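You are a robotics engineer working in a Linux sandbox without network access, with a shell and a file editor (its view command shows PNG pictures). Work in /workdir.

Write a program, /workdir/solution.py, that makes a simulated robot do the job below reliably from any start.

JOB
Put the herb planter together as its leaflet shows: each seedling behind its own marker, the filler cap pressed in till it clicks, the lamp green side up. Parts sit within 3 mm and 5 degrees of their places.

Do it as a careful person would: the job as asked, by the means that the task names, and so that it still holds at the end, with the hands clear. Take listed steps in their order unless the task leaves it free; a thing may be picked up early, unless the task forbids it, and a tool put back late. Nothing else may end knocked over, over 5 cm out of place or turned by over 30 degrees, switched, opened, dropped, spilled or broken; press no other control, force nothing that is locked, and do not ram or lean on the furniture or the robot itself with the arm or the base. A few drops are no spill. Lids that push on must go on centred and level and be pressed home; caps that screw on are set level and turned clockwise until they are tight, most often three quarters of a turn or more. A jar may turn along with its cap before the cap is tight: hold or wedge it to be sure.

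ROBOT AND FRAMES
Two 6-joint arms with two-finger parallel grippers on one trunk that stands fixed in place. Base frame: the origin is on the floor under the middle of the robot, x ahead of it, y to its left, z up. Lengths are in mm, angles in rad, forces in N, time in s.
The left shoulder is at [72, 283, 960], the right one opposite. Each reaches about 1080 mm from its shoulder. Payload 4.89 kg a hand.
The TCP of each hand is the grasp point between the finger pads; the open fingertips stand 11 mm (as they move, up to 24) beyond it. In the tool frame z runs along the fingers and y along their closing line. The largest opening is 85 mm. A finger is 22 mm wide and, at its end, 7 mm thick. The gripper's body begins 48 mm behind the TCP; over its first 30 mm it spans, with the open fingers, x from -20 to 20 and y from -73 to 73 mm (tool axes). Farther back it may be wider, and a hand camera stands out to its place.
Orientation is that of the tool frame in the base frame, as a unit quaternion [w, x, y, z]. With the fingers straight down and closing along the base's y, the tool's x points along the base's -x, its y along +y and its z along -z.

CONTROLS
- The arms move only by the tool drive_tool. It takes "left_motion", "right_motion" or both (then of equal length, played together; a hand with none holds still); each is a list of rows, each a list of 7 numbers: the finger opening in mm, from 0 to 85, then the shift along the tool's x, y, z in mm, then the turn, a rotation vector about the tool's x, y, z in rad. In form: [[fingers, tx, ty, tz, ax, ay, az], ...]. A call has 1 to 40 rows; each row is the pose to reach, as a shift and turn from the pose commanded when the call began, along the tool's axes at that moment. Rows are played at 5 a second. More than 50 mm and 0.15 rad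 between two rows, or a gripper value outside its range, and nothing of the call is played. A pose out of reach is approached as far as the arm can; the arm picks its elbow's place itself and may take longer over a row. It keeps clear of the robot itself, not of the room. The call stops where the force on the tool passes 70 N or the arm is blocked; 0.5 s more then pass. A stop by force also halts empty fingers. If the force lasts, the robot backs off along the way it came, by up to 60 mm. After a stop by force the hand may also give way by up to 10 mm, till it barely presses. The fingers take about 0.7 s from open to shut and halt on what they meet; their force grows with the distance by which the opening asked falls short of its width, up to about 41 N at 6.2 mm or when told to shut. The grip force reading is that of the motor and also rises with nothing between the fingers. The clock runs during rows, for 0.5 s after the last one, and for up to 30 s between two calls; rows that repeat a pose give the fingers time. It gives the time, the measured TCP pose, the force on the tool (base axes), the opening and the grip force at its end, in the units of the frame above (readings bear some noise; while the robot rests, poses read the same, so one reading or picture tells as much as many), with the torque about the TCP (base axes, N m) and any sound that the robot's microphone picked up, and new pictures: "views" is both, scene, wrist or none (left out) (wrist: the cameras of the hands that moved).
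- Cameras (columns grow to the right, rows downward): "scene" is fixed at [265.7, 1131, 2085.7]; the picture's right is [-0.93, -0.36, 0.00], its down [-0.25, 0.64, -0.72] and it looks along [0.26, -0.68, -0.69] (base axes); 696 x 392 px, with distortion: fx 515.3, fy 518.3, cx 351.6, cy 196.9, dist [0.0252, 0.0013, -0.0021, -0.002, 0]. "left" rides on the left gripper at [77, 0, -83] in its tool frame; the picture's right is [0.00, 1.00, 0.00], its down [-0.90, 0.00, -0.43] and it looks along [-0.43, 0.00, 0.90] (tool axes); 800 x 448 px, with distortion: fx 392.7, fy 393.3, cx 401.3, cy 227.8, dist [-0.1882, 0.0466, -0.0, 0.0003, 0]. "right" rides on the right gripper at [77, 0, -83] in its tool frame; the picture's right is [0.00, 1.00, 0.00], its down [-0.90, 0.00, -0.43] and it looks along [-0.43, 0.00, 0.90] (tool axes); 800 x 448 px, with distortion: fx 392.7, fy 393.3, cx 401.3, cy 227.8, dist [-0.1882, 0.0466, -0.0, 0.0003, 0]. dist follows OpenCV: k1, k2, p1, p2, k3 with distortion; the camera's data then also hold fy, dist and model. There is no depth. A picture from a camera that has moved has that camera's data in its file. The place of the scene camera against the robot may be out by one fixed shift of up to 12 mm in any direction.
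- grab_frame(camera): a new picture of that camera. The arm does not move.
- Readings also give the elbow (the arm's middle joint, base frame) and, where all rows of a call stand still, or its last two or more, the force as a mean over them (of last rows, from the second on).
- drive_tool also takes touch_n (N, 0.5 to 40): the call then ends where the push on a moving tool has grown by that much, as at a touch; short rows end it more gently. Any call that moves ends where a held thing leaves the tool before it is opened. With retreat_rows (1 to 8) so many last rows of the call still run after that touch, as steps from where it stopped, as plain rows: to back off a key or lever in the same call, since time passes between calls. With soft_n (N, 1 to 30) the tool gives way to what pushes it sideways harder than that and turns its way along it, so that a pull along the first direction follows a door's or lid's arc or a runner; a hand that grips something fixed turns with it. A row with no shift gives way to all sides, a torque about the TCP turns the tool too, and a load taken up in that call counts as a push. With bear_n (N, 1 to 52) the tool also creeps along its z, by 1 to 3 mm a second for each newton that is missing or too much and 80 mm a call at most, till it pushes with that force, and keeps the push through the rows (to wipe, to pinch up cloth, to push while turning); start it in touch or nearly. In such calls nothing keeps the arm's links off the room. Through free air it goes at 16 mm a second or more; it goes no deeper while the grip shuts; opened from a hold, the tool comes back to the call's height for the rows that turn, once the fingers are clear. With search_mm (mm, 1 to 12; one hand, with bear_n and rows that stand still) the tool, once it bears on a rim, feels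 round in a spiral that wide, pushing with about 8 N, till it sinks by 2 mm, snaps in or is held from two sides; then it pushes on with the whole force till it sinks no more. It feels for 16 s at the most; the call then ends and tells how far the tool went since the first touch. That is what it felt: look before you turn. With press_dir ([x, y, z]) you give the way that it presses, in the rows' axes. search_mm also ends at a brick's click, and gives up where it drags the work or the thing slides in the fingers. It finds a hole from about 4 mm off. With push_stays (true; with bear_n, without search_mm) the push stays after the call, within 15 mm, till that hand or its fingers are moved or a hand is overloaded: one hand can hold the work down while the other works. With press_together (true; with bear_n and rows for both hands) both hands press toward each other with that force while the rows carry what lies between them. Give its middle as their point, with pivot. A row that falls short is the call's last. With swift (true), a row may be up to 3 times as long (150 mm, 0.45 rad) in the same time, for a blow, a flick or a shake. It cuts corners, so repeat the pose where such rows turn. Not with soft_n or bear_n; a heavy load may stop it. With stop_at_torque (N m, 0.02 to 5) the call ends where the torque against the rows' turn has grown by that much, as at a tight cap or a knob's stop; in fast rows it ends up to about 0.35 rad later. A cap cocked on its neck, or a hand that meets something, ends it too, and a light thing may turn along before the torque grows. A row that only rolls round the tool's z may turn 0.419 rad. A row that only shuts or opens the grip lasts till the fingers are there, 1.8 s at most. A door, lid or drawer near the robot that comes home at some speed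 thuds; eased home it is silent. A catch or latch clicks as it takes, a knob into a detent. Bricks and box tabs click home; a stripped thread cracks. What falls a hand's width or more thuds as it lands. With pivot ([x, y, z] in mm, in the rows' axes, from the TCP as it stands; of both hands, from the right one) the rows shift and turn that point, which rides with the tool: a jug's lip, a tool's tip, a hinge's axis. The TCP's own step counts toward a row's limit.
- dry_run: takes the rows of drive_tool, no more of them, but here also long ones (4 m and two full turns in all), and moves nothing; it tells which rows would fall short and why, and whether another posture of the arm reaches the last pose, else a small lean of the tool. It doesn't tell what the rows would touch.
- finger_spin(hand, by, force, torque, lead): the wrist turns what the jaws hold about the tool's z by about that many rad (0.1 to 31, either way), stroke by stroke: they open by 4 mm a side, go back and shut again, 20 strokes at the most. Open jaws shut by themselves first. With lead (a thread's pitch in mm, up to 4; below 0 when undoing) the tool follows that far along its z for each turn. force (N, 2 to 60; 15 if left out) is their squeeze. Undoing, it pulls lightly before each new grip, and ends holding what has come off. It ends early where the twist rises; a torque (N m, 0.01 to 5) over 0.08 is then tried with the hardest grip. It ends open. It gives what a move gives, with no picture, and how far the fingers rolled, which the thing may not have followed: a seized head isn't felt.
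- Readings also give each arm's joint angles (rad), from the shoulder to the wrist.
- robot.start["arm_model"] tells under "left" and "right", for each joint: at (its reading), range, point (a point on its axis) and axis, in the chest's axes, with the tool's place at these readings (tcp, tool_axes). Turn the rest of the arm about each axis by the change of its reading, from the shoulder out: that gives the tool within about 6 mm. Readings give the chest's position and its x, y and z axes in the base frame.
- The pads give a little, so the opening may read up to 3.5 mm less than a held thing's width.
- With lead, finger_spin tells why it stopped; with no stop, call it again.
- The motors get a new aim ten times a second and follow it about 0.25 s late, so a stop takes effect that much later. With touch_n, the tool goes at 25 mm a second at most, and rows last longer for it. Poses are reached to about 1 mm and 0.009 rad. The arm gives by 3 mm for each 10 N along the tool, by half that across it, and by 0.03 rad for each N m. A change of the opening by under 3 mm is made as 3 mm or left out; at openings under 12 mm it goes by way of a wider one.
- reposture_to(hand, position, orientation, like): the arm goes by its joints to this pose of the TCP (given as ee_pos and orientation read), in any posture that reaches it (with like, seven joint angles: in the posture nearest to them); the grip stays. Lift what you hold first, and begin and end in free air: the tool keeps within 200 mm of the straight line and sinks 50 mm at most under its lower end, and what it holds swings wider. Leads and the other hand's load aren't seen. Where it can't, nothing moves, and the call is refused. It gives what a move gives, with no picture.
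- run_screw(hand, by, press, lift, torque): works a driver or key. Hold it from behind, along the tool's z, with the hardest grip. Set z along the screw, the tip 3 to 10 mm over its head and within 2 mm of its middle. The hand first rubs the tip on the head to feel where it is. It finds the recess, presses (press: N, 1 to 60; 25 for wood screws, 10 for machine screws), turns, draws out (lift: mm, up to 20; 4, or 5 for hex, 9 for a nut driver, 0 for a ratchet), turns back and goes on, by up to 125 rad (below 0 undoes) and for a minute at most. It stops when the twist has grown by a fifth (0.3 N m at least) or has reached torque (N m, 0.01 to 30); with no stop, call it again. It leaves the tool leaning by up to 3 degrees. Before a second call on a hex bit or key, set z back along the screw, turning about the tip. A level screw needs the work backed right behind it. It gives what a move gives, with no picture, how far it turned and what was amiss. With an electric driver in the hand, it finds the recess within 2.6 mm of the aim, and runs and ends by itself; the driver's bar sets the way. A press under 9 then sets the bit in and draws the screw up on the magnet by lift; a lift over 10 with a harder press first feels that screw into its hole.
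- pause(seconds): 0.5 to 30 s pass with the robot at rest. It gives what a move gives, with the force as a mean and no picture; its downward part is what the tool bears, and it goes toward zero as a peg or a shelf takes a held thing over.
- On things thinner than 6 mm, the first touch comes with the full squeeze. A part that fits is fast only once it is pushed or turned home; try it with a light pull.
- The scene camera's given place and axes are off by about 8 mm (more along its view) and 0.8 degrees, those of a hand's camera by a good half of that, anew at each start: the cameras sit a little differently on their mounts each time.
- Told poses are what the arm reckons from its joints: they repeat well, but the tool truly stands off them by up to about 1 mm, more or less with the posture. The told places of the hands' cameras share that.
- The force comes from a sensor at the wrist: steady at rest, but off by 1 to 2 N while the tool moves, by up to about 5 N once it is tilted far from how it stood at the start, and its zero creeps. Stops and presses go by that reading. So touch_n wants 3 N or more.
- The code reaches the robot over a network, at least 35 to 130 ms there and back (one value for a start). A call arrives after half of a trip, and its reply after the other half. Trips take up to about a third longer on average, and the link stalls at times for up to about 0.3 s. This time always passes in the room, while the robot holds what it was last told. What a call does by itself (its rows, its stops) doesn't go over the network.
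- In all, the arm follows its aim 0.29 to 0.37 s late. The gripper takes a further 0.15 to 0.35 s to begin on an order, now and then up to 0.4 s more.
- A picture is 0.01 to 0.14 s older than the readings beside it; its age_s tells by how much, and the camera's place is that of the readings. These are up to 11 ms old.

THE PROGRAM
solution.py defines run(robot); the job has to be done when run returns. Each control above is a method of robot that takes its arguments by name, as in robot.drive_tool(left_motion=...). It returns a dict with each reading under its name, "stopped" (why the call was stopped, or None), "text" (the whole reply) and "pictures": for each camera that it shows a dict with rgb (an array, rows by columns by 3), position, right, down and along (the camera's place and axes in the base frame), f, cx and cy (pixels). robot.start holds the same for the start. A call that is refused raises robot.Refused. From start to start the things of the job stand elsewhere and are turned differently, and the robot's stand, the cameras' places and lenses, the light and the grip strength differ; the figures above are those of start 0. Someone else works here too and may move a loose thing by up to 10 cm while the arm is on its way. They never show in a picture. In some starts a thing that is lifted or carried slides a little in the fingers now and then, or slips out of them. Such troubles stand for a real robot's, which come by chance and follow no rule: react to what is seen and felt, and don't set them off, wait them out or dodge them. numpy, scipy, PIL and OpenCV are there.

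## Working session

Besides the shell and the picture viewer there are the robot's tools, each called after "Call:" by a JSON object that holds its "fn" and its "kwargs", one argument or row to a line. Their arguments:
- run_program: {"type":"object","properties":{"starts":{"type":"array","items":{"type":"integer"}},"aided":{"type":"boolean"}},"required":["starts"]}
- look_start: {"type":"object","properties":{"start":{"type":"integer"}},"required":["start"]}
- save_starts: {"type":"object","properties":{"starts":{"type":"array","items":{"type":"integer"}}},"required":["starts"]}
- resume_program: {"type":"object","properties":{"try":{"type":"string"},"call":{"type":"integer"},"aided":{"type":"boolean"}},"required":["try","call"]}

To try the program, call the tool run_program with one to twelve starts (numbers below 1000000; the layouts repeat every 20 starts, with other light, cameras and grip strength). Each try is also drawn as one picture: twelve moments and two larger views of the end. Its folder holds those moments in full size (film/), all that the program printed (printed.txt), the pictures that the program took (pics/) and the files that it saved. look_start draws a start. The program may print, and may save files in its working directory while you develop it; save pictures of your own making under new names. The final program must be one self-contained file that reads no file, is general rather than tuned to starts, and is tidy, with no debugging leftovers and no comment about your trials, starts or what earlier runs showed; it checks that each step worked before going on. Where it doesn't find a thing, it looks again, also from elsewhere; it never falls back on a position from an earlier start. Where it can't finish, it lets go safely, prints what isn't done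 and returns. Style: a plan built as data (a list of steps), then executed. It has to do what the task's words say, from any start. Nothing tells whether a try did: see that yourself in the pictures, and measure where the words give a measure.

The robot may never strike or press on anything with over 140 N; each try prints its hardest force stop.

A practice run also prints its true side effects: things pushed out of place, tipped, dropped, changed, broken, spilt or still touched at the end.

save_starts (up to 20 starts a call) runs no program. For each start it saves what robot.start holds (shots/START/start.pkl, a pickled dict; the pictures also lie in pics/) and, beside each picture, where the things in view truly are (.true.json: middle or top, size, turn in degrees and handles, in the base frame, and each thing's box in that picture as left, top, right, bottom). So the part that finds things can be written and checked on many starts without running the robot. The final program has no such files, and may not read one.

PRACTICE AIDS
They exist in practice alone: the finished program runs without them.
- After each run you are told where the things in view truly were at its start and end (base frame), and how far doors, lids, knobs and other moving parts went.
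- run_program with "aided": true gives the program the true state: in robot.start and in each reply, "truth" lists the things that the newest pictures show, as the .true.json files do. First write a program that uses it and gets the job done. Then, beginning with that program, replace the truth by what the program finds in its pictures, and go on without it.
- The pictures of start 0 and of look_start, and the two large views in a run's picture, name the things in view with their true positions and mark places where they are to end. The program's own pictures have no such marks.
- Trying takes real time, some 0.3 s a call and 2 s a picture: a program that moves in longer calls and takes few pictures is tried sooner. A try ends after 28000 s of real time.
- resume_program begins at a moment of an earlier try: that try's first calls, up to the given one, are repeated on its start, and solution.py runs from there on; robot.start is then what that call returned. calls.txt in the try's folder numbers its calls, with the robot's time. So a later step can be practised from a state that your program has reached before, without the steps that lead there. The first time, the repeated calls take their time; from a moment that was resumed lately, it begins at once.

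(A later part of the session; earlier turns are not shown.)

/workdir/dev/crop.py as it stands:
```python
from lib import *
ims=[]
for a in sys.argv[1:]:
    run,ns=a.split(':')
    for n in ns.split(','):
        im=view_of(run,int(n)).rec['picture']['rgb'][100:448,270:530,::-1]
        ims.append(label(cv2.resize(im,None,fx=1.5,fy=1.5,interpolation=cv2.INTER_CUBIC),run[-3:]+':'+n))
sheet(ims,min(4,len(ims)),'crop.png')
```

Call:
{"fn": "run_program", "kwargs": {
  "starts": [401,402,403,406,409,410,411,413,415,416,417],
  "aided": true
}}

```text
start 401: the program ran to its end; ended at 1501 s after 355 calls; force stops 0; side effects: herb plug sage broken; picture: runs/046_start401/film.png
truly, at the start (base frame, mm): planter trough middle [790.0, 50.0, 787.0], turned -90.0 degrees; water-level float middle [820.0, -370.0, 811.0], turned -90.0 degrees; planter deck middle [790.0, -205.0, 772.0], turned 0.0 degrees; net cup middle [675.0, 330.0, 785.0], turned -90.0 degrees; sage seedling middle [675.0, 255.0, 814.0], turned -90.0 degrees; sage marker middle [675.0, 410.0, 785.0], turned -90.0 degrees; net cup middle [750.0, 330.0, 785.0], turned -90.0 degrees; dill seedling middle [750.0, 255.0, 812.0], turned -90.0 degrees; dill marker middle [750.0, 410.0, 785.0], turned -90.0 degrees; net cup middle [1014.0, 385.0, 777.0], turned -29.0 degrees; mint seedling middle [825.0, 255.0, 810.0], turned -90.0 degrees; mint marker middle [825.0, 410.0, 785.0], turned -90.0 degrees; lamp post middle [665.0, -370.0, 857.0], turned -90.0 degrees; lamp post middle [735.0, -370.0, 857.0], turned -90.0 degrees; grow lamp middle [790.0, -317.0, 778.0], turned 0.0 degrees; filler cap middle [905.0, -367.0, 767.0], turned 0.0 degrees
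truly, at the end (base frame, mm): planter trough middle [790.0, 50.0, 787.0], turned -90.0 degrees; water-level float middle [758.0, 169.0, 809.0], turned -7.0 degrees; planter deck middle [790.0, 50.0, 827.0], turned -90.0 degrees; net cup middle [802.0, -21.0, 817.0], turned -150.0 degrees; sage seedling middle [801.0, 121.0, 850.0], turned -105.0 degrees; sage marker middle [675.0, 410.0, 785.0], turned -90.0 degrees; net cup middle [802.0, 50.0, 817.0], turned 180.0 degrees; dill seedling middle [750.0, 255.0, 812.0], turned -90.0 degrees; dill marker middle [750.0, 410.0, 785.0], turned -90.0 degrees; net cup middle [803.0, 122.0, 817.0], turned -104.0 degrees; mint seedling middle [825.0, 255.0, 810.0], turned -90.0 degrees; mint marker middle [825.0, 410.0, 785.0], turned -90.0 degrees; lamp post middle [665.0, -370.0, 857.0], turned -90.0 degrees; lamp post middle [735.0, -370.0, 857.0], turned -90.0 degrees; grow lamp middle [790.0, -317.0, 778.0], turned 0.0 degrees; filler cap middle [905.0, -367.0, 767.0], turned 0.0 degrees
net cup for the sage: the cup is not where it was
sage seedling: the sage seedling has left the left hand
sage seedling: the left arm was stopped: the held thing left the tool (dev)
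sage seedling: the sage seedling has left the left hand
sage seedling: no sage seedling is to be seen
sage seedling: no sage seedling is to be seen
sage seedling: no sage seedling is to be seen
sage seedling: no sage seedling is to be seen
sage seedling: no sage seedling is to be seen
sage seedling: no sage seedling is to be seen
sage seedling: no sage seedling is to be seen
dev stop

start 402: the program ran to its end; ended at 1504 s after 442 calls; force stops 0; side effects: none; picture: runs/046_start402/film.png
truly, at the start (base frame, mm): planter trough middle [790.0, 50.0, 787.0], turned -90.0 degrees; water-level float middle [820.0, -370.0, 811.0], turned -90.0 degrees; planter deck middle [790.0, -205.0, 772.0], turned 0.0 degrees; net cup middle [675.0, 330.0, 785.0], turned -90.0 degrees; sage seedling middle [675.0, 255.0, 814.0], turned -90.0 degrees; sage marker middle [675.0, 410.0, 785.0], turned -90.0 degrees; net cup middle [750.0, 330.0, 785.0], turned -90.0 degrees; dill seedling middle [750.0, 255.0, 812.0], turned -90.0 degrees; dill marker middle [750.0, 410.0, 785.0], turned -90.0 degrees; net cup middle [920.0, 309.0, 777.0], turned -134.0 degrees; mint seedling middle [825.0, 255.0, 810.0], turned -90.0 degrees; mint marker middle [825.0, 410.0, 785.0], turned -90.0 degrees; lamp post middle [665.0, -370.0, 857.0], turned -90.0 degrees; lamp post middle [735.0, -370.0, 857.0], turned -90.0 degrees; grow lamp middle [790.0, -317.0, 778.0], turned 0.0 degrees; filler cap middle [905.0, -367.0, 767.0], turned 0.0 degrees
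truly, at the end (base frame, mm): planter trough middle [790.0, 51.0, 787.0], turned -89.0 degrees; water-level float middle [756.0, 171.0, 809.0], turned -15.0 degrees; planter deck middle [789.0, 51.0, 827.0], turned -89.0 degrees; net cup middle [802.0, -22.0, 817.0], turned -150.0 degrees; sage seedling middle [799.0, 123.0, 850.0], turned -104.0 degrees; sage marker middle [748.0, 122.0, 836.0], turned -89.0 degrees; net cup middle [801.0, 50.0, 817.0], turned -179.0 degrees; dill seedling middle [801.0, 51.0, 848.0], turned -134.0 degrees; dill marker middle [749.0, 50.0, 836.0], turned -89.0 degrees; net cup middle [800.0, 124.0, 817.0], turned 178.0 degrees; mint seedling middle [802.0, -20.0, 846.0], turned -134.0 degrees; mint marker middle [750.0, -22.0, 836.0], turned -89.0 degrees; lamp post middle [787.0, -198.0, 765.0], turned 168.0 degrees; lamp post middle [800.0, 182.0, 889.0], turned -59.0 degrees; grow lamp middle [790.0, -319.0, 778.0], turned 0.0 degrees; filler cap middle [760.0, -71.0, 838.0], turned 136.0 degrees
deck onto the trough: the right arm was stopped: the held thing left the tool (dev)
deck onto the trough: the deck has left the right hand
sage marker: the left arm was stopped: the held thing left the tool (dev)
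sage marker: the sage marker has left the left hand
sage marker: the fingers missed the sage marker
sage marker: the sage marker is not where it was
sage marker: the hand met something on its way to the sage marker
sage marker: the fingers missed the sage marker
mint marker: the mint marker is not where it was
mint marker: the mint marker is not where it was
mint marker: the mint marker is not where it was
right post: the right arm was stopped: the held thing left the tool (dev)
right post: the post has left the right hand
dev stop

start 403: the program ran to its end; ended at 1113 s after 269 calls; force stops 0; side effects: herb tag dill on the floor; picture: runs/046_start403/film.png
truly, at the start (base frame, mm): planter trough middle [790.0, 100.0, 787.0], turned -90.0 degrees; water-level float middle [820.0, -320.0, 811.0], turned -90.0 degrees; planter deck middle [790.0, -155.0, 772.0], turned 0.0 degrees; net cup middle [675.0, 380.0, 785.0], turned -90.0 degrees; sage seedling middle [675.0, 305.0, 814.0], turned -90.0 degrees; sage marker middle [675.0, 460.0, 785.0], turned -90.0 degrees; net cup middle [750.0, 380.0, 785.0], turned -90.0 degrees; dill seedling middle [750.0, 305.0, 812.0], turned -90.0 degrees; dill marker middle [750.0, 460.0, 785.0], turned -90.0 degrees; net cup middle [1029.0, 410.0, 777.0], turned 11.0 degrees; mint seedling middle [825.0, 305.0, 810.0], turned -90.0 degrees; mint marker middle [825.0, 460.0, 785.0], turned -90.0 degrees; lamp post middle [665.0, -320.0, 857.0], turned -90.0 degrees; lamp post middle [735.0, -320.0, 857.0], turned -90.0 degrees; grow lamp middle [790.0, -267.0, 778.0], turned 0.0 degrees; filler cap middle [905.0, -317.0, 767.0], turned 0.0 degrees
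truly, at the end (base frame, mm): planter trough middle [790.0, 100.0, 787.0], turned -90.0 degrees; water-level float middle [758.0, 220.0, 809.0], turned -33.0 degrees; planter deck middle [790.0, 99.0, 827.0], turned -90.0 degrees; net cup middle [803.0, 26.0, 817.0], turned -149.0 degrees; sage seedling middle [800.0, 171.0, 850.0], turned -105.0 degrees; sage marker middle [749.0, 170.0, 836.0], turned -90.0 degrees; net cup middle [802.0, 99.0, 817.0], turned -179.0 degrees; dill seedling middle [802.0, 100.0, 848.0], turned -135.0 degrees; dill marker middle [638.0, -289.0, 2.0], turned 62.0 degrees; net cup middle [801.0, 170.0, 817.0], turned 0.0 degrees; mint seedling middle [803.0, 27.0, 846.0], turned -134.0 degrees; mint marker middle [825.0, 460.0, 785.0], turned -90.0 degrees; lamp post middle [665.0, -320.0, 857.0], turned -90.0 degrees; lamp post middle [735.0, -320.0, 857.0], turned -90.0 degrees; grow lamp middle [790.0, -267.0, 778.0], turned 0.0 degrees; filler cap middle [905.0, -317.0, 767.0], turned 0.0 degrees
float into its tube: the right arm was stopped: the held thing left the tool (dev)
float into its tube: the float has left the right hand
net cup for the sage: the cup is not where it was
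dill marker: the left arm was stopped: the held thing left the tool (dev)
dill marker: the dill marker has left the left hand
dill marker: the dill marker is not where it was
dill marker: there is no way to grip the dill marker
dill marker: there is no way to grip the dill marker
dill marker: there is no way to grip the dill marker
dill marker: there is no way to grip the dill marker
dill marker: there is no way to grip the dill marker
dill marker: there is no way to grip the dill marker
dill marker: there is no way to grip the dill marker
dill marker: there is no way to grip the dill marker
dill marker: there is no way to grip the dill marker
Not done: dill marker; mint marker; filler cap into its hole; filler cap pressed till it clicks; left post; right post; lamp, green side up; last look at the planter

start 406: the program ran to its end; ended at 1503 s after 453 calls; force stops 0; side effects: herb plug sage broken; herb post0 is still touched; picture: runs/046_start406/film.png
truly, at the start (base frame, mm): planter trough middle [790.0, 0.0, 787.0], turned -90.0 degrees; water-level float middle [820.0, -420.0, 811.0], turned -90.0 degrees; planter deck middle [790.0, -255.0, 772.0], turned 0.0 degrees; net cup middle [675.0, 280.0, 785.0], turned -90.0 degrees; sage seedling middle [675.0, 205.0, 814.0], turned -90.0 degrees; sage marker middle [675.0, 360.0, 785.0], turned -90.0 degrees; net cup middle [750.0, 280.0, 785.0], turned -90.0 degrees; dill seedling middle [750.0, 205.0, 812.0], turned -90.0 degrees; dill marker middle [750.0, 360.0, 785.0], turned -90.0 degrees; net cup middle [825.0, 280.0, 785.0], turned -90.0 degrees; mint seedling middle [825.0, 205.0, 810.0], turned -90.0 degrees; mint marker middle [825.0, 360.0, 785.0], turned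 -90.0 degrees; lamp post middle [665.0, -420.0, 857.0], turned -90.0 degrees; lamp post middle [735.0, -420.0, 857.0], turned -90.0 degrees; grow lamp middle [790.0, -367.0, 778.0], turned 0.0 degrees; filler cap middle [905.0, -417.0, 767.0], turned 0.0 degrees
truly, at the end (base frame, mm): planter trough middle [792.0, 0.0, 787.0], turned -90.0 degrees; water-level float middle [759.0, 120.0, 809.0], turned -14.0 degrees; planter deck middle [791.0, -1.0, 827.0], turned -89.0 degrees; net cup middle [805.0, -72.0, 817.0], turned -75.0 degrees; sage seedling middle [803.0, 70.0, 850.0], turned 26.0 degrees; sage marker middle [751.0, 71.0, 836.0], turned -89.0 degrees; net cup middle [802.0, -1.0, 817.0], turned -91.0 degrees; dill seedling middle [802.0, 0.0, 848.0], turned -135.0 degrees; dill marker middle [751.0, -1.0, 836.0], turned -90.0 degrees; net cup middle [802.0, 72.0, 817.0], turned -102.0 degrees; mint seedling middle [803.0, -73.0, 846.0], turned -30.0 degrees; mint marker middle [751.0, -73.0, 836.0], turned -90.0 degrees; lamp post middle [801.0, 131.0, 970.0], turned -44.0 degrees; lamp post middle [735.0, -420.0, 857.0], turned -90.0 degrees; grow lamp middle [790.0, -367.0, 778.0], turned 0.0 degrees; filler cap middle [761.0, -122.0, 838.0], turned -107.0 degrees
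sage seedling: the sage seedling has left the left hand
sage seedling: the left arm was stopped: the held thing left the tool (dev)
sage seedling: the sage seedling has left the left hand
sage seedling: the sage seedling has left the left hand
sage seedling: the sage seedling has left the right hand
mint marker: the left arm was stopped: the held thing left the tool (dev)
mint marker: the mint marker has left the left hand
mint marker: the mint marker did not go in
mint marker: the mint marker did not go in
mint marker: the mint marker does not sit right
mint marker: the mint marker is not where it was
mint marker: the mint marker is not where it was
filler cap into its hole: the right arm was stopped: the held thing left the tool (dev)
filler cap into its hole: the cap has left the right hand
dev stop

start 409: the program ran to its end; ended at 1139 s after 393 calls; force stops 0; side effects: none; picture: runs/046_start409/film.png
truly, at the start (base frame, mm): planter trough middle [790.0, 100.0, 787.0], turned -90.0 degrees; water-level float middle [820.0, -320.0, 811.0], turned -90.0 degrees; planter deck middle [790.0, -155.0, 772.0], turned 0.0 degrees; net cup middle [675.0, 380.0, 785.0], turned -90.0 degrees; sage seedling middle [675.0, 305.0, 814.0], turned -90.0 degrees; sage marker middle [675.0, 460.0, 785.0], turned -90.0 degrees; net cup middle [750.0, 380.0, 785.0], turned -90.0 degrees; dill seedling middle [750.0, 305.0, 812.0], turned -90.0 degrees; dill marker middle [750.0, 460.0, 785.0], turned -90.0 degrees; net cup middle [995.0, 450.0, 777.0], turned -159.0 degrees; mint seedling middle [825.0, 305.0, 810.0], turned -90.0 degrees; mint marker middle [825.0, 460.0, 785.0], turned -90.0 degrees; lamp post middle [665.0, -320.0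, 857.0], turned -90.0 degrees; lamp post middle [735.0, -320.0, 857.0], turned -90.0 degrees; grow lamp middle [790.0, -267.0, 778.0], turned 0.0 degrees; filler cap middle [905.0, -317.0, 767.0], turned 0.0 degrees
truly, at the end (base frame, mm): planter trough middle [790.0, 100.0, 787.0], turned -90.0 degrees; water-level float middle [758.0, 220.0, 809.0], turned 0.0 degrees; planter deck middle [789.0, 100.0, 827.0], turned -90.0 degrees; net cup middle [802.0, 29.0, 817.0], turned -149.0 degrees; sage seedling middle [801.0, 172.0, 850.0], turned -105.0 degrees; sage marker middle [749.0, 172.0, 836.0], turned -90.0 degrees; net cup middle [802.0, 100.0, 817.0], turned -180.0 degrees; dill seedling middle [802.0, 100.0, 848.0], turned -135.0 degrees; dill marker middle [750.0, 100.0, 836.0], turned -90.0 degrees; net cup middle [802.0, 172.0, 817.0], turned 149.0 degrees; mint seedling middle [802.0, 29.0, 846.0], turned -136.0 degrees; mint marker middle [749.0, 28.0, 836.0], turned -90.0 degrees; lamp post middle [802.0, 231.0, 889.0], turned -52.0 degrees; lamp post middle [802.0, -31.0, 889.0], turned -76.0 degrees; grow lamp middle [801.0, 100.0, 978.0], turned -90.0 degrees; filler cap middle [758.0, -21.0, 838.0], turned 136.0 degrees
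net cup for the sage: the left arm was stopped: the held thing left the tool (dev)
net cup for the sage: the cup has left the left hand
sage marker: the left arm was stopped in row 3 (left hand): the held thing left the tool; the commanded pose is now the measured one
sage marker: the sage marker has left the left hand
mint marker: the left arm was stopped: the held thing left the tool (dev)
mint marker: the mint marker has left the left hand
lamp, green side up: the right arm was stopped: the held thing left the tool (dev)
lamp, green side up: the lamp has left the right hand
The planter is done.

start 410: the program ran to its end; ended at 1501 s after 457 calls; force stops 0; side effects: herb lamp is still touched; picture: runs/046_start410/film.png
truly, at the start (base frame, mm): planter trough middle [790.0, 0.0, 787.0], turned -90.0 degrees; water-level float middle [820.0, -420.0, 811.0], turned -90.0 degrees; planter deck middle [790.0, -255.0, 772.0], turned 0.0 degrees; net cup middle [675.0, 280.0, 785.0], turned -90.0 degrees; sage seedling middle [675.0, 205.0, 814.0], turned -90.0 degrees; sage marker middle [675.0, 360.0, 785.0], turned -90.0 degrees; net cup middle [750.0, 280.0, 785.0], turned -90.0 degrees; dill seedling middle [750.0, 205.0, 812.0], turned -90.0 degrees; dill marker middle [750.0, 360.0, 785.0], turned -90.0 degrees; net cup middle [801.0, 464.0, 777.0], turned -103.0 degrees; mint seedling middle [825.0, 205.0, 810.0], turned -90.0 degrees; mint marker middle [825.0, 360.0, 785.0], turned -90.0 degrees; lamp post middle [665.0, -420.0, 857.0], turned -90.0 degrees; lamp post middle [735.0, -420.0, 857.0], turned -90.0 degrees; grow lamp middle [790.0, -367.0, 778.0], turned 0.0 degrees; filler cap middle [905.0, -417.0,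 767.0], turned 0.0 degrees
truly, at the end (base frame, mm): planter trough middle [790.0, 0.0, 787.0], turned -90.0 degrees; water-level float middle [758.0, 119.0, 809.0], turned -5.0 degrees; planter deck middle [790.0, -1.0, 827.0], turned -90.0 degrees; net cup middle [801.0, -1.0, 817.0], turned -91.0 degrees; sage seedling middle [801.0, 72.0, 850.0], turned -105.0 degrees; sage marker middle [749.0, 71.0, 836.0], turned -90.0 degrees; net cup middle [802.0, 71.0, 817.0], turned -90.0 degrees; dill seedling middle [802.0, -1.0, 848.0], turned -123.0 degrees; dill marker middle [750.0, -1.0, 836.0], turned 89.0 degrees; net cup middle [801.0, -73.0, 817.0], turned -148.0 degrees; mint seedling middle [801.0, -73.0, 846.0], turned -45.0 degrees; mint marker middle [750.0, -73.0, 836.0], turned -90.0 degrees; lamp post middle [802.0, 131.0, 889.0], turned -45.0 degrees; lamp post middle [802.0, -131.0, 889.0], turned -60.0 degrees; grow lamp middle [790.0, -367.0, 812.0], turned 0.0 degrees; filler cap middle [759.0, -122.0, 838.0], turned 137.0 degrees
dill seedling: the left arm was stopped: the held thing left the tool (dev)
dill seedling: the dill seedling has left the left hand
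dill seedling: the dill seedling has slid in the fingers
dill marker: the left arm was stopped: the held thing left the tool (dev)
dill marker: the dill marker has left the left hand
dill marker: the fingers missed the dill marker
dill marker: the deck is not where it was
dill marker: the dill marker cannot be brought to its seat as it is held
dill marker: the dill marker cannot be brought to its seat as it is held
dill marker: the dill marker cannot be brought to its seat as it is held
dill marker: the dill marker cannot be brought to its seat as it is held
dill marker: the dill marker cannot be brought to its seat as it is held
dill marker: the dill marker cannot be brought to its seat as it is held
dill marker: the fingers missed the dill marker
dev stop

start 411: the program ran to its end; ended at 1208 s after 387 calls; force stops 0; side effects: none; picture: runs/046_start411/film.png
truly, at the start (base frame, mm): planter trough middle [790.0, 0.0, 787.0], turned -90.0 degrees; water-level float middle [820.0, -420.0, 811.0], turned -90.0 degrees; planter deck middle [790.0, -255.0, 772.0], turned 0.0 degrees; net cup middle [675.0, 280.0, 785.0], turned -90.0 degrees; sage seedling middle [675.0, 205.0, 814.0], turned -90.0 degrees; sage marker middle [675.0, 360.0, 785.0], turned -90.0 degrees; net cup middle [750.0, 280.0, 785.0], turned -90.0 degrees; dill seedling middle [750.0, 205.0, 812.0], turned -90.0 degrees; dill marker middle [750.0, 360.0, 785.0], turned -90.0 degrees; net cup middle [963.0, 15.0, 777.0], turned 135.0 degrees; mint seedling middle [825.0, 205.0, 810.0], turned -90.0 degrees; mint marker middle [825.0, 360.0, 785.0], turned -90.0 degrees; lamp post middle [665.0, -420.0, 857.0], turned -90.0 degrees; lamp post middle [735.0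, -420.0, 857.0], turned -90.0 degrees; grow lamp middle [790.0, -367.0, 778.0], turned 0.0 degrees; filler cap middle [905.0, -417.0, 767.0], turned 0.0 degrees
truly, at the end (base frame, mm): planter trough middle [790.0, 0.0, 787.0], turned -90.0 degrees; water-level float middle [758.0, 120.0, 809.0], turned -15.0 degrees; planter deck middle [790.0, -1.0, 827.0], turned -90.0 degrees; net cup middle [802.0, -71.0, 817.0], turned -76.0 degrees; sage seedling middle [801.0, 73.0, 850.0], turned -92.0 degrees; sage marker middle [750.0, 71.0, 836.0], turned -90.0 degrees; net cup middle [802.0, -1.0, 817.0], turned -90.0 degrees; dill seedling middle [802.0, 0.0, 848.0], turned -135.0 degrees; dill marker middle [750.0, -1.0, 836.0], turned -90.0 degrees; net cup middle [803.0, 72.0, 817.0], turned 104.0 degrees; mint seedling middle [801.0, -72.0, 846.0], turned -45.0 degrees; mint marker middle [751.0, -73.0, 836.0], turned -90.0 degrees; lamp post middle [802.0, 131.0, 889.0], turned -35.0 degrees; lamp post middle [802.0, -131.0, 889.0], turned -54.0 degrees; grow lamp middle [801.0, -1.0, 978.0], turned -90.0 degrees; filler cap middle [760.0, -122.0, 838.0], turned 135.0 degrees
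net cup for the sage: the left arm was stopped: the held thing left the tool (dev)
net cup for the sage: the cup has left the left hand
dill marker: the left arm was stopped: the held thing left the tool (dev)
dill marker: the dill marker has left the left hand
lamp, green side up: the right arm was stopped: the held thing left the tool (dev)
lamp, green side up: the lamp has left the right hand
The planter is done.

start 413: the program ran to its end; ended at 1502 s after 343 calls; force stops 0; side effects: herb tag dill on the floor; picture: runs/046_start413/film.png
truly, at the start (base frame, mm): planter trough middle [790.0, 50.0, 787.0], turned -90.0 degrees; water-level float middle [820.0, -370.0, 811.0], turned -90.0 degrees; planter deck middle [790.0, -205.0, 772.0], turned 0.0 degrees; net cup middle [675.0, 330.0, 785.0], turned -90.0 degrees; sage seedling middle [675.0, 255.0, 814.0], turned -90.0 degrees; sage marker middle [675.0, 410.0, 785.0], turned -90.0 degrees; net cup middle [750.0, 330.0, 785.0], turned -90.0 degrees; dill seedling middle [750.0, 255.0, 812.0], turned -90.0 degrees; dill marker middle [750.0, 410.0, 785.0], turned -90.0 degrees; net cup middle [796.0, 515.0, 777.0], turned -116.0 degrees; mint seedling middle [825.0, 255.0, 810.0], turned -90.0 degrees; mint marker middle [825.0, 410.0, 785.0], turned -90.0 degrees; lamp post middle [665.0, -370.0, 857.0], turned -90.0 degrees; lamp post middle [735.0, -370.0, 857.0], turned -90.0 degrees; grow lamp middle [790.0, -317.0, 778.0], turned 0.0 degrees; filler cap middle [905.0, -367.0, 767.0], turned 0.0 degrees
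truly, at the end (base frame, mm): planter trough middle [790.0, 50.0, 787.0], turned -90.0 degrees; water-level float middle [758.0, 170.0, 809.0], turned -6.0 degrees; planter deck middle [790.0, 50.0, 827.0], turned -90.0 degrees; net cup middle [802.0, 50.0, 817.0], turned -180.0 degrees; sage seedling middle [801.0, 122.0, 850.0], turned -105.0 degrees; sage marker middle [749.0, 122.0, 836.0], turned -90.0 degrees; net cup middle [801.0, 121.0, 817.0], turned -179.0 degrees; dill seedling middle [801.0, 49.0, 848.0], turned -53.0 degrees; dill marker middle [628.0, 74.0, 2.0], turned -132.0 degrees; net cup middle [802.0, -23.0, 817.0], turned -150.0 degrees; mint seedling middle [801.0, -23.0, 846.0], turned -135.0 degrees; lamp post middle [665.0, -370.0, 857.0], turned -90.0 degrees; lamp post middle [735.0, -370.0, 857.0], turned -90.0 degrees; grow lamp middle [790.0, -317.0, 778.0], turned 0.0 degrees; filler cap middle [905.0, -367.0, 767.0], turned 0.0 degrees; seedling board middle [760.0, 340.0, 767.0], turned -90.0 degrees
dill seedling: the left arm was stopped: the held thing left the tool (dev)
dill seedling: the dill seedling has left the left hand
dill marker: the left arm was stopped: the held thing left the tool (dev)
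dill marker: the dill marker has left the left hand
dill marker: there is no way to grip the dill marker
dill marker: there is no way to grip the dill marker
dill marker: there is no way to grip the dill marker
dill marker: there is no way to grip the dill marker
dill marker: there is no way to grip the dill marker
dill marker: there is no way to grip the dill marker
dev stop

start 415: the program did not end by itself; ended at 79 s after 16 calls; force stops 0; side effects: none; picture: runs/046_start415/film.png
truly, at the start (base frame, mm): planter trough middle [790.0, 0.0, 787.0], turned -90.0 degrees; water-level float middle [820.0, -420.0, 811.0], turned -90.0 degrees; planter deck middle [790.0, -255.0, 772.0], turned 0.0 degrees; net cup middle [675.0, 280.0, 785.0], turned -90.0 degrees; sage seedling middle [675.0, 205.0, 814.0], turned -90.0 degrees; sage marker middle [675.0, 360.0, 785.0], turned -90.0 degrees; net cup middle [750.0, 280.0, 785.0], turned -90.0 degrees; dill seedling middle [750.0, 205.0, 812.0], turned -90.0 degrees; dill marker middle [750.0, 360.0, 785.0], turned -90.0 degrees; net cup middle [825.0, 280.0, 785.0], turned -90.0 degrees; mint seedling middle [825.0, 205.0, 810.0], turned -90.0 degrees; mint marker middle [825.0, 360.0, 785.0], turned -90.0 degrees; lamp post middle [665.0, -420.0, 857.0], turned -90.0 degrees; lamp post middle [735.0, -420.0, 857.0], turned -90.0 degrees; grow lamp middle [790.0, -367.0, 778.0], turned 0.0 degrees; filler cap middle [905.0, -417.0, 767.0], turned 0.0 degrees
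truly, at the end (base frame, mm): planter trough middle [790.0, 0.0, 787.0], turned -90.0 degrees; water-level float middle [820.0, -420.0, 811.0], turned -90.0 degrees; planter deck middle [790.0, -255.0, 772.0], turned 0.0 degrees; net cup middle [675.0, 280.0, 785.0], turned -90.0 degrees; sage seedling middle [675.0, 205.0, 814.0], turned -90.0 degrees; sage marker middle [675.0, 360.0, 785.0], turned -90.0 degrees; net cup middle [750.0, 280.0, 785.0], turned -90.0 degrees; dill seedling middle [750.0, 205.0, 812.0], turned -90.0 degrees; dill marker middle [750.0, 360.0, 785.0], turned -90.0 degrees; net cup middle [825.0, 280.0, 785.0], turned -90.0 degrees; mint seedling middle [825.0, 205.0, 810.0], turned -90.0 degrees; mint marker middle [825.0, 360.0, 785.0], turned -90.0 degrees; lamp post middle [665.0, -420.0, 857.0], turned -90.0 degrees; lamp post middle [735.0, -420.0, 857.0], turned -90.0 degrees; grow lamp middle [790.0, -367.0, 778.0], turned 0.0 degrees; filler cap middle [905.0, -417.0, 767.0], turned 0.0 degrees

start 416: the program ran to its end; ended at 1503 s after 440 calls; force stops 0; side effects: none; picture: runs/046_start416/film.png
truly, at the start (base frame, mm): planter trough middle [790.0, 50.0, 787.0], turned -90.0 degrees; water-level float middle [820.0, -370.0, 811.0], turned -90.0 degrees; planter deck middle [790.0, -205.0, 772.0], turned 0.0 degrees; net cup middle [675.0, 330.0, 785.0], turned -90.0 degrees; sage seedling middle [675.0, 255.0, 814.0], turned -90.0 degrees; sage marker middle [675.0, 410.0, 785.0], turned -90.0 degrees; net cup middle [750.0, 330.0, 785.0], turned -90.0 degrees; dill seedling middle [750.0, 255.0, 812.0], turned -90.0 degrees; dill marker middle [750.0, 410.0, 785.0], turned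 -90.0 degrees; net cup middle [1019.0, 383.0, 777.0], turned 116.0 degrees; mint seedling middle [825.0, 255.0, 810.0], turned -90.0 degrees; mint marker middle [825.0, 410.0, 785.0], turned -90.0 degrees; lamp post middle [665.0, -370.0, 857.0], turned -90.0 degrees; lamp post middle [735.0, -370.0, 857.0], turned -90.0 degrees; grow lamp middle [790.0, -317.0, 778.0], turned 0.0 degrees; filler cap middle [905.0, -367.0, 767.0], turned 0.0 degrees
truly, at the end (base frame, mm): planter trough middle [790.0, 50.0, 787.0], turned -90.0 degrees; water-level float middle [759.0, 170.0, 809.0], turned -25.0 degrees; planter deck middle [790.0, 49.0, 827.0], turned -90.0 degrees; net cup middle [802.0, -23.0, 817.0], turned -150.0 degrees; sage seedling middle [802.0, 123.0, 850.0], turned -105.0 degrees; sage marker middle [750.0, 121.0, 836.0], turned 89.0 degrees; net cup middle [801.0, 50.0, 817.0], turned -179.0 degrees; dill seedling middle [802.0, 51.0, 848.0], turned -134.0 degrees; dill marker middle [750.0, 49.0, 836.0], turned -89.0 degrees; net cup middle [802.0, 122.0, 817.0], turned 69.0 degrees; mint seedling middle [801.0, -22.0, 846.0], turned -135.0 degrees; mint marker middle [750.0, -23.0, 836.0], turned -90.0 degrees; lamp post middle [802.0, 181.0, 889.0], turned -48.0 degrees; lamp post middle [803.0, -81.0, 889.0], turned -79.0 degrees; filler cap middle [759.0, -72.0, 838.0], turned 135.0 degrees; seedling board middle [761.0, 340.0, 767.0], turned -90.0 degrees
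dill seedling: the left arm was stopped: the held thing left the tool (dev)
dill seedling: the dill seedling has left the left hand
sage marker: the left arm was stopped in row 11 (left hand): the held thing left the tool; the commanded pose is now the measured one
sage marker: the sage marker has left the left hand
dill marker: the left arm was stopped: the held thing left the tool (dev)
dill marker: the dill marker has left the left hand
lamp, green side up: the right arm was stopped: the held thing left the tool (dev)
lamp, green side up: the lamp has left the right hand
dev stop

start 417: the program ran to its end; ended at 1367 s after 369 calls; force stops 0; side effects: none; picture: runs/046_start417/film.png
truly, at the start (base frame, mm): planter trough middle [790.0, 100.0, 787.0], turned -90.0 degrees; water-level float middle [820.0, -320.0, 811.0], turned -90.0 degrees; planter deck middle [790.0, -155.0, 772.0], turned 0.0 degrees; net cup middle [675.0, 380.0, 785.0], turned -90.0 degrees; sage seedling middle [675.0, 305.0, 814.0], turned -90.0 degrees; sage marker middle [675.0, 460.0, 785.0], turned -90.0 degrees; net cup middle [750.0, 380.0, 785.0], turned -90.0 degrees; dill seedling middle [750.0, 305.0, 812.0], turned -90.0 degrees; dill marker middle [750.0, 460.0, 785.0], turned -90.0 degrees; net cup middle [870.0, 370.0, 785.0], turned 82.0 degrees; mint seedling middle [825.0, 305.0, 810.0], turned -90.0 degrees; mint marker middle [825.0, 460.0, 785.0], turned -90.0 degrees; lamp post middle [665.0, -320.0, 857.0], turned -90.0 degrees; grow lamp middle [790.0, -267.0, 778.0], turned 0.0 degrees; filler cap middle [905.0, -317.0, 767.0], turned 0.0 degrees; seedling board middle [760.0, 390.0, 767.0], turned -90.0 degrees
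truly, at the end (base frame, mm): planter trough middle [789.0, 101.0, 787.0], turned -89.0 degrees; water-level float middle [755.0, 220.0, 809.0], turned 11.0 degrees; planter deck middle [789.0, 100.0, 827.0], turned -89.0 degrees; net cup middle [800.0, 100.0, 817.0], turned 179.0 degrees; sage seedling middle [799.0, 172.0, 850.0], turned -104.0 degrees; sage marker middle [748.0, 172.0, 836.0], turned -89.0 degrees; net cup middle [799.0, 171.0, 817.0], turned -179.0 degrees; dill seedling middle [800.0, 101.0, 848.0], turned -134.0 degrees; dill marker middle [749.0, 99.0, 836.0], turned -89.0 degrees; net cup middle [802.0, 27.0, 817.0], turned 54.0 degrees; mint seedling middle [800.0, 28.0, 846.0], turned -131.0 degrees; mint marker middle [749.0, 27.0, 836.0], turned -89.0 degrees; lamp post middle [799.0, 232.0, 889.0], turned -40.0 degrees; lamp post middle [631.0, -381.0, 760.0], turned -60.0 degrees; grow lamp middle [790.0, -267.0, 778.0], turned 0.0 degrees; filler cap middle [759.0, -22.0, 838.0], turned 136.0 degrees
mint seedling: the left arm was stopped: the held thing left the tool (dev)
mint seedling: the mint seedling has left the left hand
sage marker: the left arm was stopped: the held thing left the tool (dev)
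sage marker: the sage marker has left the left hand
right post: the right arm was stopped: the held thing left the tool (dev)
right post: the post has left the right hand
right post: there is no way to grip the post
right post: there is no way to grip the post
right post: there is no way to grip the post
right post: there is no way to grip the post
right post: there is no way to grip the post
right post: there is no way to grip the post
right post: there is no way to grip the post
right post: there is no way to grip the post
right post: there is no way to grip the post
right post: there is no way to grip the post
Not done: right post; lamp, green side up; last look at the planter
```

```bash
cd /workdir; sort -k2 -n /tmp/mem.txt | tail -3; awk 'NR%20==0' /tmp/mem.txt | head -20; dmesg 2>/dev/null | tail -3; ls runs | tail -12; cat runs/046_start415/printed.txt | tail -5
```

```text
11:00:49 3839 144
11:04:10 3855 129
11:01:04 3939 45
11:00:34 3666 318
11:07:26 3529 454
11:12:26 3530 454
11:17:26 3528 456
11:22:26 3532 451
11:27:27 3558 426
11:32:27 3581 403
11:37:28 3597 386
11:42:29 3692 291
11:47:29 3612 372
11:52:29 3251 732
11:57:30 2689 1294
12:02:30 2741 1243
12:07:30 1683 2300
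045_start307
046_start401
046_start402
046_start403
046_start406
046_start409
046_start410
046_start411
046_start413
046_start415
046_start416
046_start417
```

```bash
cd /workdir; for r in 401 406; do echo == $r; awk '/STATE.*sage seedling/{p=1} p' runs/046_start$r/trace.txt | cut -c1-230 | head -48; done
```

```text
== 401
  66.2  418 STATE 122 sage seedling
  67.4  418 FETCH sage seedling [675.3  254.92 825.26] left cost 5.7 ((0, 0, -8), 0, 35, 7) tilt 0 slack 281 roll 3
  67.5  424 view 54 left [675.1 255.2 903.2] call 123
  67.5  424   fit#293 sage seedling [54] [675.21 255.09 825.26] d [-0.09  0.17  0.  ] [-0. -0. -0.] e0.80 c0.97 n53 
  67.5  429   call 125 left {'touch_n': 5} [675.8, 255.3, 833.6] F [0.0, 0.3, -0.1] w 47.0 47.3 0.1 
  67.6  430   call 126 left {} [675.8, 255.3, 833.8] F [0.0, 0.6, -0.1] w 47.0 47.3 0.0 
  67.6  430 view 55 left [675.8 255.3 833.8] call 126
  67.7  430   fit#294 sage seedling [55] [675.   255.1  825.44] d [-0.21  0.01  0.18] [-0. -0. -0.] e0.82 c0.90 n62 
  67.7  430   fit#295 sage seedling [54, 55] [675.02 255.09 825.44] d [ 0.02 -0.01 -0.  ] [-0.   -0.01 -0.  ] e0.85 c0.94 n115 
  67.7  434   call 128 left {} [675.0, 254.9, 833.5] F [-0.1, 0.8, 0.3] w 31 32.0 0.1 
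  67.7  436   call 129 left {} [675.0, 254.9, 833.6] F [0.0, 0.7, 0.4] w 32.0 32.0 0.1 
  67.8  438 view 56 left [674.6 255.  899.7] call 130
  67.8  438   fit#296 sage seedling [56] [-0.36  0.35  7.98] d [-0.36  0.35 -0.38] [-0.01  0.72  0.  ] e0.46 c0.05 n53 HAND
  68.2  438 PRINT sage seedling: the sage seedling has left the left hand
  68.2  441   call 131 left {} [674.7, 255.0, 899.6] F [-0.1, 0.7, -0.6] w 47.0 46.9 0.2 
  68.2  442 view 57 left [674.3 254.8 970.1] call 132
  68.2  442 HUNT sage seedling [674.62 255.02 891.34]
  68.3  448 view 58 left [ 647.3  346.5 1001.5] call 133
  68.4  454 view 59 left [ 655.4  256.1 1003.6] call 134
  68.5  460 view 60 left [ 637.3  167.1 1001.6] call 135
  68.7  460   fit#322 sage seedling [58, 59, 60] [673.88 251.99 893.18] d [-0.74 -3.03  1.84] [ 3.67 -0.91 -0.  ] e0.26 c0.02 n191 
  68.8  460   fit#323 dill seedling [58, 59, 60] [750.54 254.58 824.67] d [-0.08 -0.18 -0.34] [ 0.  0. -0.] e0.74 c0.99 n192 
  68.9  460   fit#324 mint seedling [58, 59, 60] [825.32 254.53 825.52] d [ 0.04 -0.16  0.5 ] [-0.  0. -0.] e0.75 c0.94 n180 
  69.0  460   fit#325 sage marker [58, 59, 60] [676.3  409.65 809.22] d [ 0.6  -0.36 -0.15] [-0.   -0.01  0.21] e0.82 c0.91 n169 
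  69.1  460   fit#326 dill marker [58, 59, 60] [750.74 409.6  809.53] d [-0.07 -0.35  0.18] [0.   0.01 0.83] e0.91 c0.99 n168 
  69.1  460 LOSE sage seedling [674.62 255.02 891.34]
  69.3  460   fit#327 sage seedling [58, 59, 60] [675.47 253.75 824.3 ] d [-1.53  0.66 -1.33] [0.65 0.18 0.  ] e0.59 c0.72 n174 
  69.4  470 view 61 left [644.6 356.9 999. ] call 136
  69.5  476 view 62 left [ 651.1  255.6 1003.4] call 137
  69.6  482 view 63 left [632.7 155.4 999.2] call 138
  69.8  482   fit#328 sage seedling [61, 62, 63] [675.77 253.76 824.11] d [ 0.3   0.02 -0.19] [1.15 0.8  0.01] e0.63 c0.69 n175 
  69.9  482   fit#329 deck [58, 59, 60] [790.04  49.77 834.86] d [-0.13 -0.11 -0.29] [ 0.1  -0.02 -0.14] e0.94 c0.88 n339 
  70.1  482   fit#330 float [58, 59, 60] [758.22 168.92 862.04] d [ 0.2  -0.8   0.99] [-0.03  0.26  0.  ] e0.78 c0.96 n61 
  70.3  482   fit#331 cup [58, 59, 60] [803.29 121.43 845.27] d [ 1.26 -0.33  0.29] [-0.34 -0.01 -0.  ] e0.85 c0.69 n172 
  70.3  482 HUNTED sage seedling [675.77 253.76 824.11] [ 0.02 -0.03  1.  ] []
  70.3  482   TRUTH sage seedling [675.0, 255.0, 814.0] tilt 0 yaw -90.0 mine [675.2  254.84 790.13] 2
  70.3  482 STATE 138 sage seedling
  71.5  482 FETCH sage seedling [675.77 253.76 824.11] left cost 5.9 ((0, 0, -8), 0, 35, 7) tilt 0 slack 274 roll 4
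  71.6  490 view 64 left [677.4 251.3 902.1] call 139
  71.7  490   fit#332 sage seedling [64] [676.51 253.52 824.01] d [ 0.73 -0.25 -0.09] [-0.17  0.13  0.01] e0.48 c0.74 n55 
  71.7  496   call 141 left {'touch_n': 5} [676.0, 253.8, 832.5] F [0.5, 1.0, 0.2] w 47.0 46.9 0.1 
  71.7  497   call 142 left {} [676.1, 253.8, 832.6] F [0.5, 1.4, -0.2] w 47.0 46.9 0.1 
  71.7  497 view 65 left [676.1 253.8 832.6] call 142
  71.8  497   fit#333 sage seedling [65] [675.77 253.54 824.08] d [-0.   -0.22 -0.03] [-0.19 -0.6  -0.02] e0.47 c0.67 n62 
  71.8  497   fit#334 sage seedling [64, 65] [676.66 253.64 823.44] d [ 0.89 -0.13 -0.67] [-0.2  -0.37 -0.01] e0.49 c0.70 n115 
  71.8  499   call 143 left {} [676.1, 253.8, 832.6] F [0.5, 1.2, 0.1] w 31 31.3 0.3 
  71.8  501   call 144 left {} [676.1, 253.8, 832.6] F [0.5, 1.2, 0.4] w 31.3 31.3 0.4 
  71.9  502 view 66 left [675.8 253.8 898.4] call 145
== 406
  64.1  340 STATE 113 sage seedling
  65.6  340 FETCH sage seedling [674.52 204.39 825.65] left cost 5.9 ((0, 0, -8), 0, 35, 7) tilt 0 slack 267 roll -7
  65.7  345 view 48 left [674.1 204.2 904.5] call 114
  65.7  345   fit#331 sage seedling [48] [675.22 204.05 825.61] d [ 0.7  -0.34 -0.04] [ 0. -0.  0.] e0.75 c0.97 n53 
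  65.7  350   call 116 left {'touch_n': 5} [674.9, 203.9, 834.3] F [0.1, -0.4, 0.6] w 47.0 47.3 0.0 
  65.7  351   call 117 left {} [674.9, 203.9, 834.5] F [-0.1, -0.2, 0.6] w 47.0 47.3 0.0 
  65.8  351 view 49 left [674.9 203.9 834.5] call 117
  65.8  351   fit#332 sage seedling [49] [675.62 204.14 825.56] d [ 0.4   0.09 -0.04] [-0. -0.  0.] e0.83 c0.97 n62 
  65.9  351   fit#333 sage seedling [48, 49] [675.34 204.11 825.75] d [-0.28 -0.03  0.19] [-0. -0. -0.] e0.82 c0.99 n115 
  65.9  354   call 118 left {} [674.9, 203.9, 834.8] F [0.1, -0.5, 0.4] w 31 31.6 0.1 
  65.9  355   call 119 left {} [674.9, 203.9, 834.8] F [0.0, -0.6, 0.3] w 31.6 32.0 0.0 
  65.9  357 view 50 left [674.9 203.9 900.7] call 120
  66.0  357   fit#334 sage seedling [50] [-0.11  0.02  9.65] d [0.28 0.02 0.9 ] [-0.21 -0.56 -0.  ] e0.46 c0.06 n49 HAND
  66.3  357 PRINT sage seedling: the sage seedling has left the left hand
  66.3  359   call 121 left {} [675.0, 203.9, 900.5] F [-0.2, -0.7, -0.5] w 47.0 46.9 0.0 
  66.3  361 view 51 left [674.8 203.9 970. ] call 122
  66.3  361 HUNT sage seedling [675.26 203.84 891.95]
  66.4  366 view 52 left [ 656.1  297.6 1002.2] call 123
  66.5  372 view 53 left [ 656.8  205.9 1003.7] call 124
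  66.6  378 view 54 left [ 630.1  120.2 1002.5] call 125
  66.8  378   fit#360 sage seedling [52, 53, 54] [676.05 202.45 892.95] d [ 0.79 -1.39  1.  ] [-2.36  0.87  0.  ] e0.24 c0.02 n190 
  66.9  378   fit#361 dill seedling [52, 53, 54] [749.78 204.37 825.29] d [-0.07 -0.02 -0.28] [ 0. -0.  0.] e0.74 c0.99 n191 
  67.0  378   fit#362 mint seedling [52, 53, 54] [824.73 204.36 824.63] d [ 0.07  0.21 -0.17] [ 0. -0.  0.] e0.71 c0.92 n176 
  67.0  378   fit#363 sage marker [52, 53, 54] [675.03 359.63 810.35] d [ 0.24  0.06 -0.06] [0.   0.   1.38] e0.82 c0.92 n158 
  67.1  378   fit#364 dill marker [52, 53, 54] [749.94 359.65 809.52] d [ 0.22  0.19 -0.63] [ 0.    0.01 -0.25] e0.95 c0.99 n181 
  67.2  378   fit#365 mint marker [52, 53, 54] [825.24 360.16 809.4 ] d [ 0.52  0.5  -0.33] [-0.    0.    0.11] e0.88 c0.91 n127 
  67.2  378 LOSE sage seedling [675.26 203.84 891.95]
  67.4  378   fit#366 sage seedling [52, 53, 54] [674.68 204.28 825.04] d [ 0.68 -0.68 -1.03] [0.22 0.25 0.  ] e0.64 c0.78 n174 
  67.6  378   fit#367 deck [52, 53, 54] [790.4   -0.21 834.74] d [ 0.01  0.33 -0.88] [ 0.07  0.04 -0.05] e0.92 c0.84 n318 
  67.7  378   fit#368 float [52, 53, 54] [757.98 118.95 862.04] d [-0.83 -0.91  1.14] [0.3  0.17 0.  ] e0.74 c0.96 n62 
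  67.7  378 HUNTED sage seedling [674.68 204.28 825.04] [ 0. -0.  1.] []
  67.7  378   TRUTH sage seedling [675.0, 205.0, 814.0] tilt 0 yaw -93.0 mine [674.53 204.41 791.04] 0
  67.7  378 STATE 125 sage seedling
  69.3  378 FETCH sage seedling [674.68 204.28 825.04] left cost 5.9 ((0, 0, -8), 0, 35, 7) tilt 0 slack 266 roll -7
  69.4  387 view 55 left [675.3 203.9 903.9] call 126
  69.4  387   fit#369 sage seedling [55] [676.45 204.49 825.02] d [ 1.76  0.22 -0.02] [-0.01  0.   -0.  ] e0.44 c0.61 n52 
  69.4  392   call 128 left {'touch_n': 5} [673.9, 204.2, 833.8] F [0.1, -0.3, 0.5] w 47.0 47.3 0.0 
  69.4  393   call 129 left {} [674.0, 204.2, 833.9] F [0.1, -0.2, 0.6] w 47.0 47.3 0.1 
  69.5  393 view 56 left [674.  204.2 833.9] call 129
  69.5  393   fit#370 sage seedling [56] [676.31 204.7  825.02] d [ 1.63  0.42 -0.02] [-0. -0. -0.] e0.59 c0.88 n62 
  69.6  393   fit#371 sage seedling [55, 56] [676.4  204.61 824.86] d [ 0.09 -0.08 -0.16] [-0.01 -0.    0.  ] e0.55 c0.84 n114 
  69.6  396   call 131 left {} [676.6, 205.3, 834.1] F [-0.5, -0.6, 0.2] w 31 31.6 0.7 
  69.6  397   call 132 left {} [676.6, 205.3, 834.1] F [-0.3, -0.6, 0.2] w 31.6 31.6 0.6 
  69.6  399 view 57 left [676.3 204.6 899.3] call 133
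  69.7  399   fit#372 sage seedling [57] [ 0.07 -0.02  9.07] d [ 0.03 -0.02 -0.01] [ 0.17 -0.82  0.  ] e0.78 c0.97 n51 HAND
  70.4  399 DROPPED at [803.3, 71.4, 980.9]
  70.4  403   call 134 left {} [803.3, 71.4, 980.9] F [-0.5, -0.1, -0.1] w 31.6 43.5 0.0 {'stopped': 'stopped: the held thing left the tool (dev)'}
  70.4  403 PRINT sage seedling: the left arm was stopped: the held thing left the tool (dev)
```

```bash
cd /workdir; python dev/crop.py 046_start401:55,56,57,65 046_start406:49,50,51,56; grep -h -A0 -E "call.* w 31 |call.* w 3[12]\.[0-9] " runs/046_*/trace.txt runs/043_*/trace.txt | awk '{print $(NF-2),$(NF-1),$NF}' | paste - - | head -70
```

```text
32.0 31.6 0.0	32.0 31.6 0.0awk: cmd. line:1: (FILENAME=- FNR=3) fatal: attempt to access field -1
```

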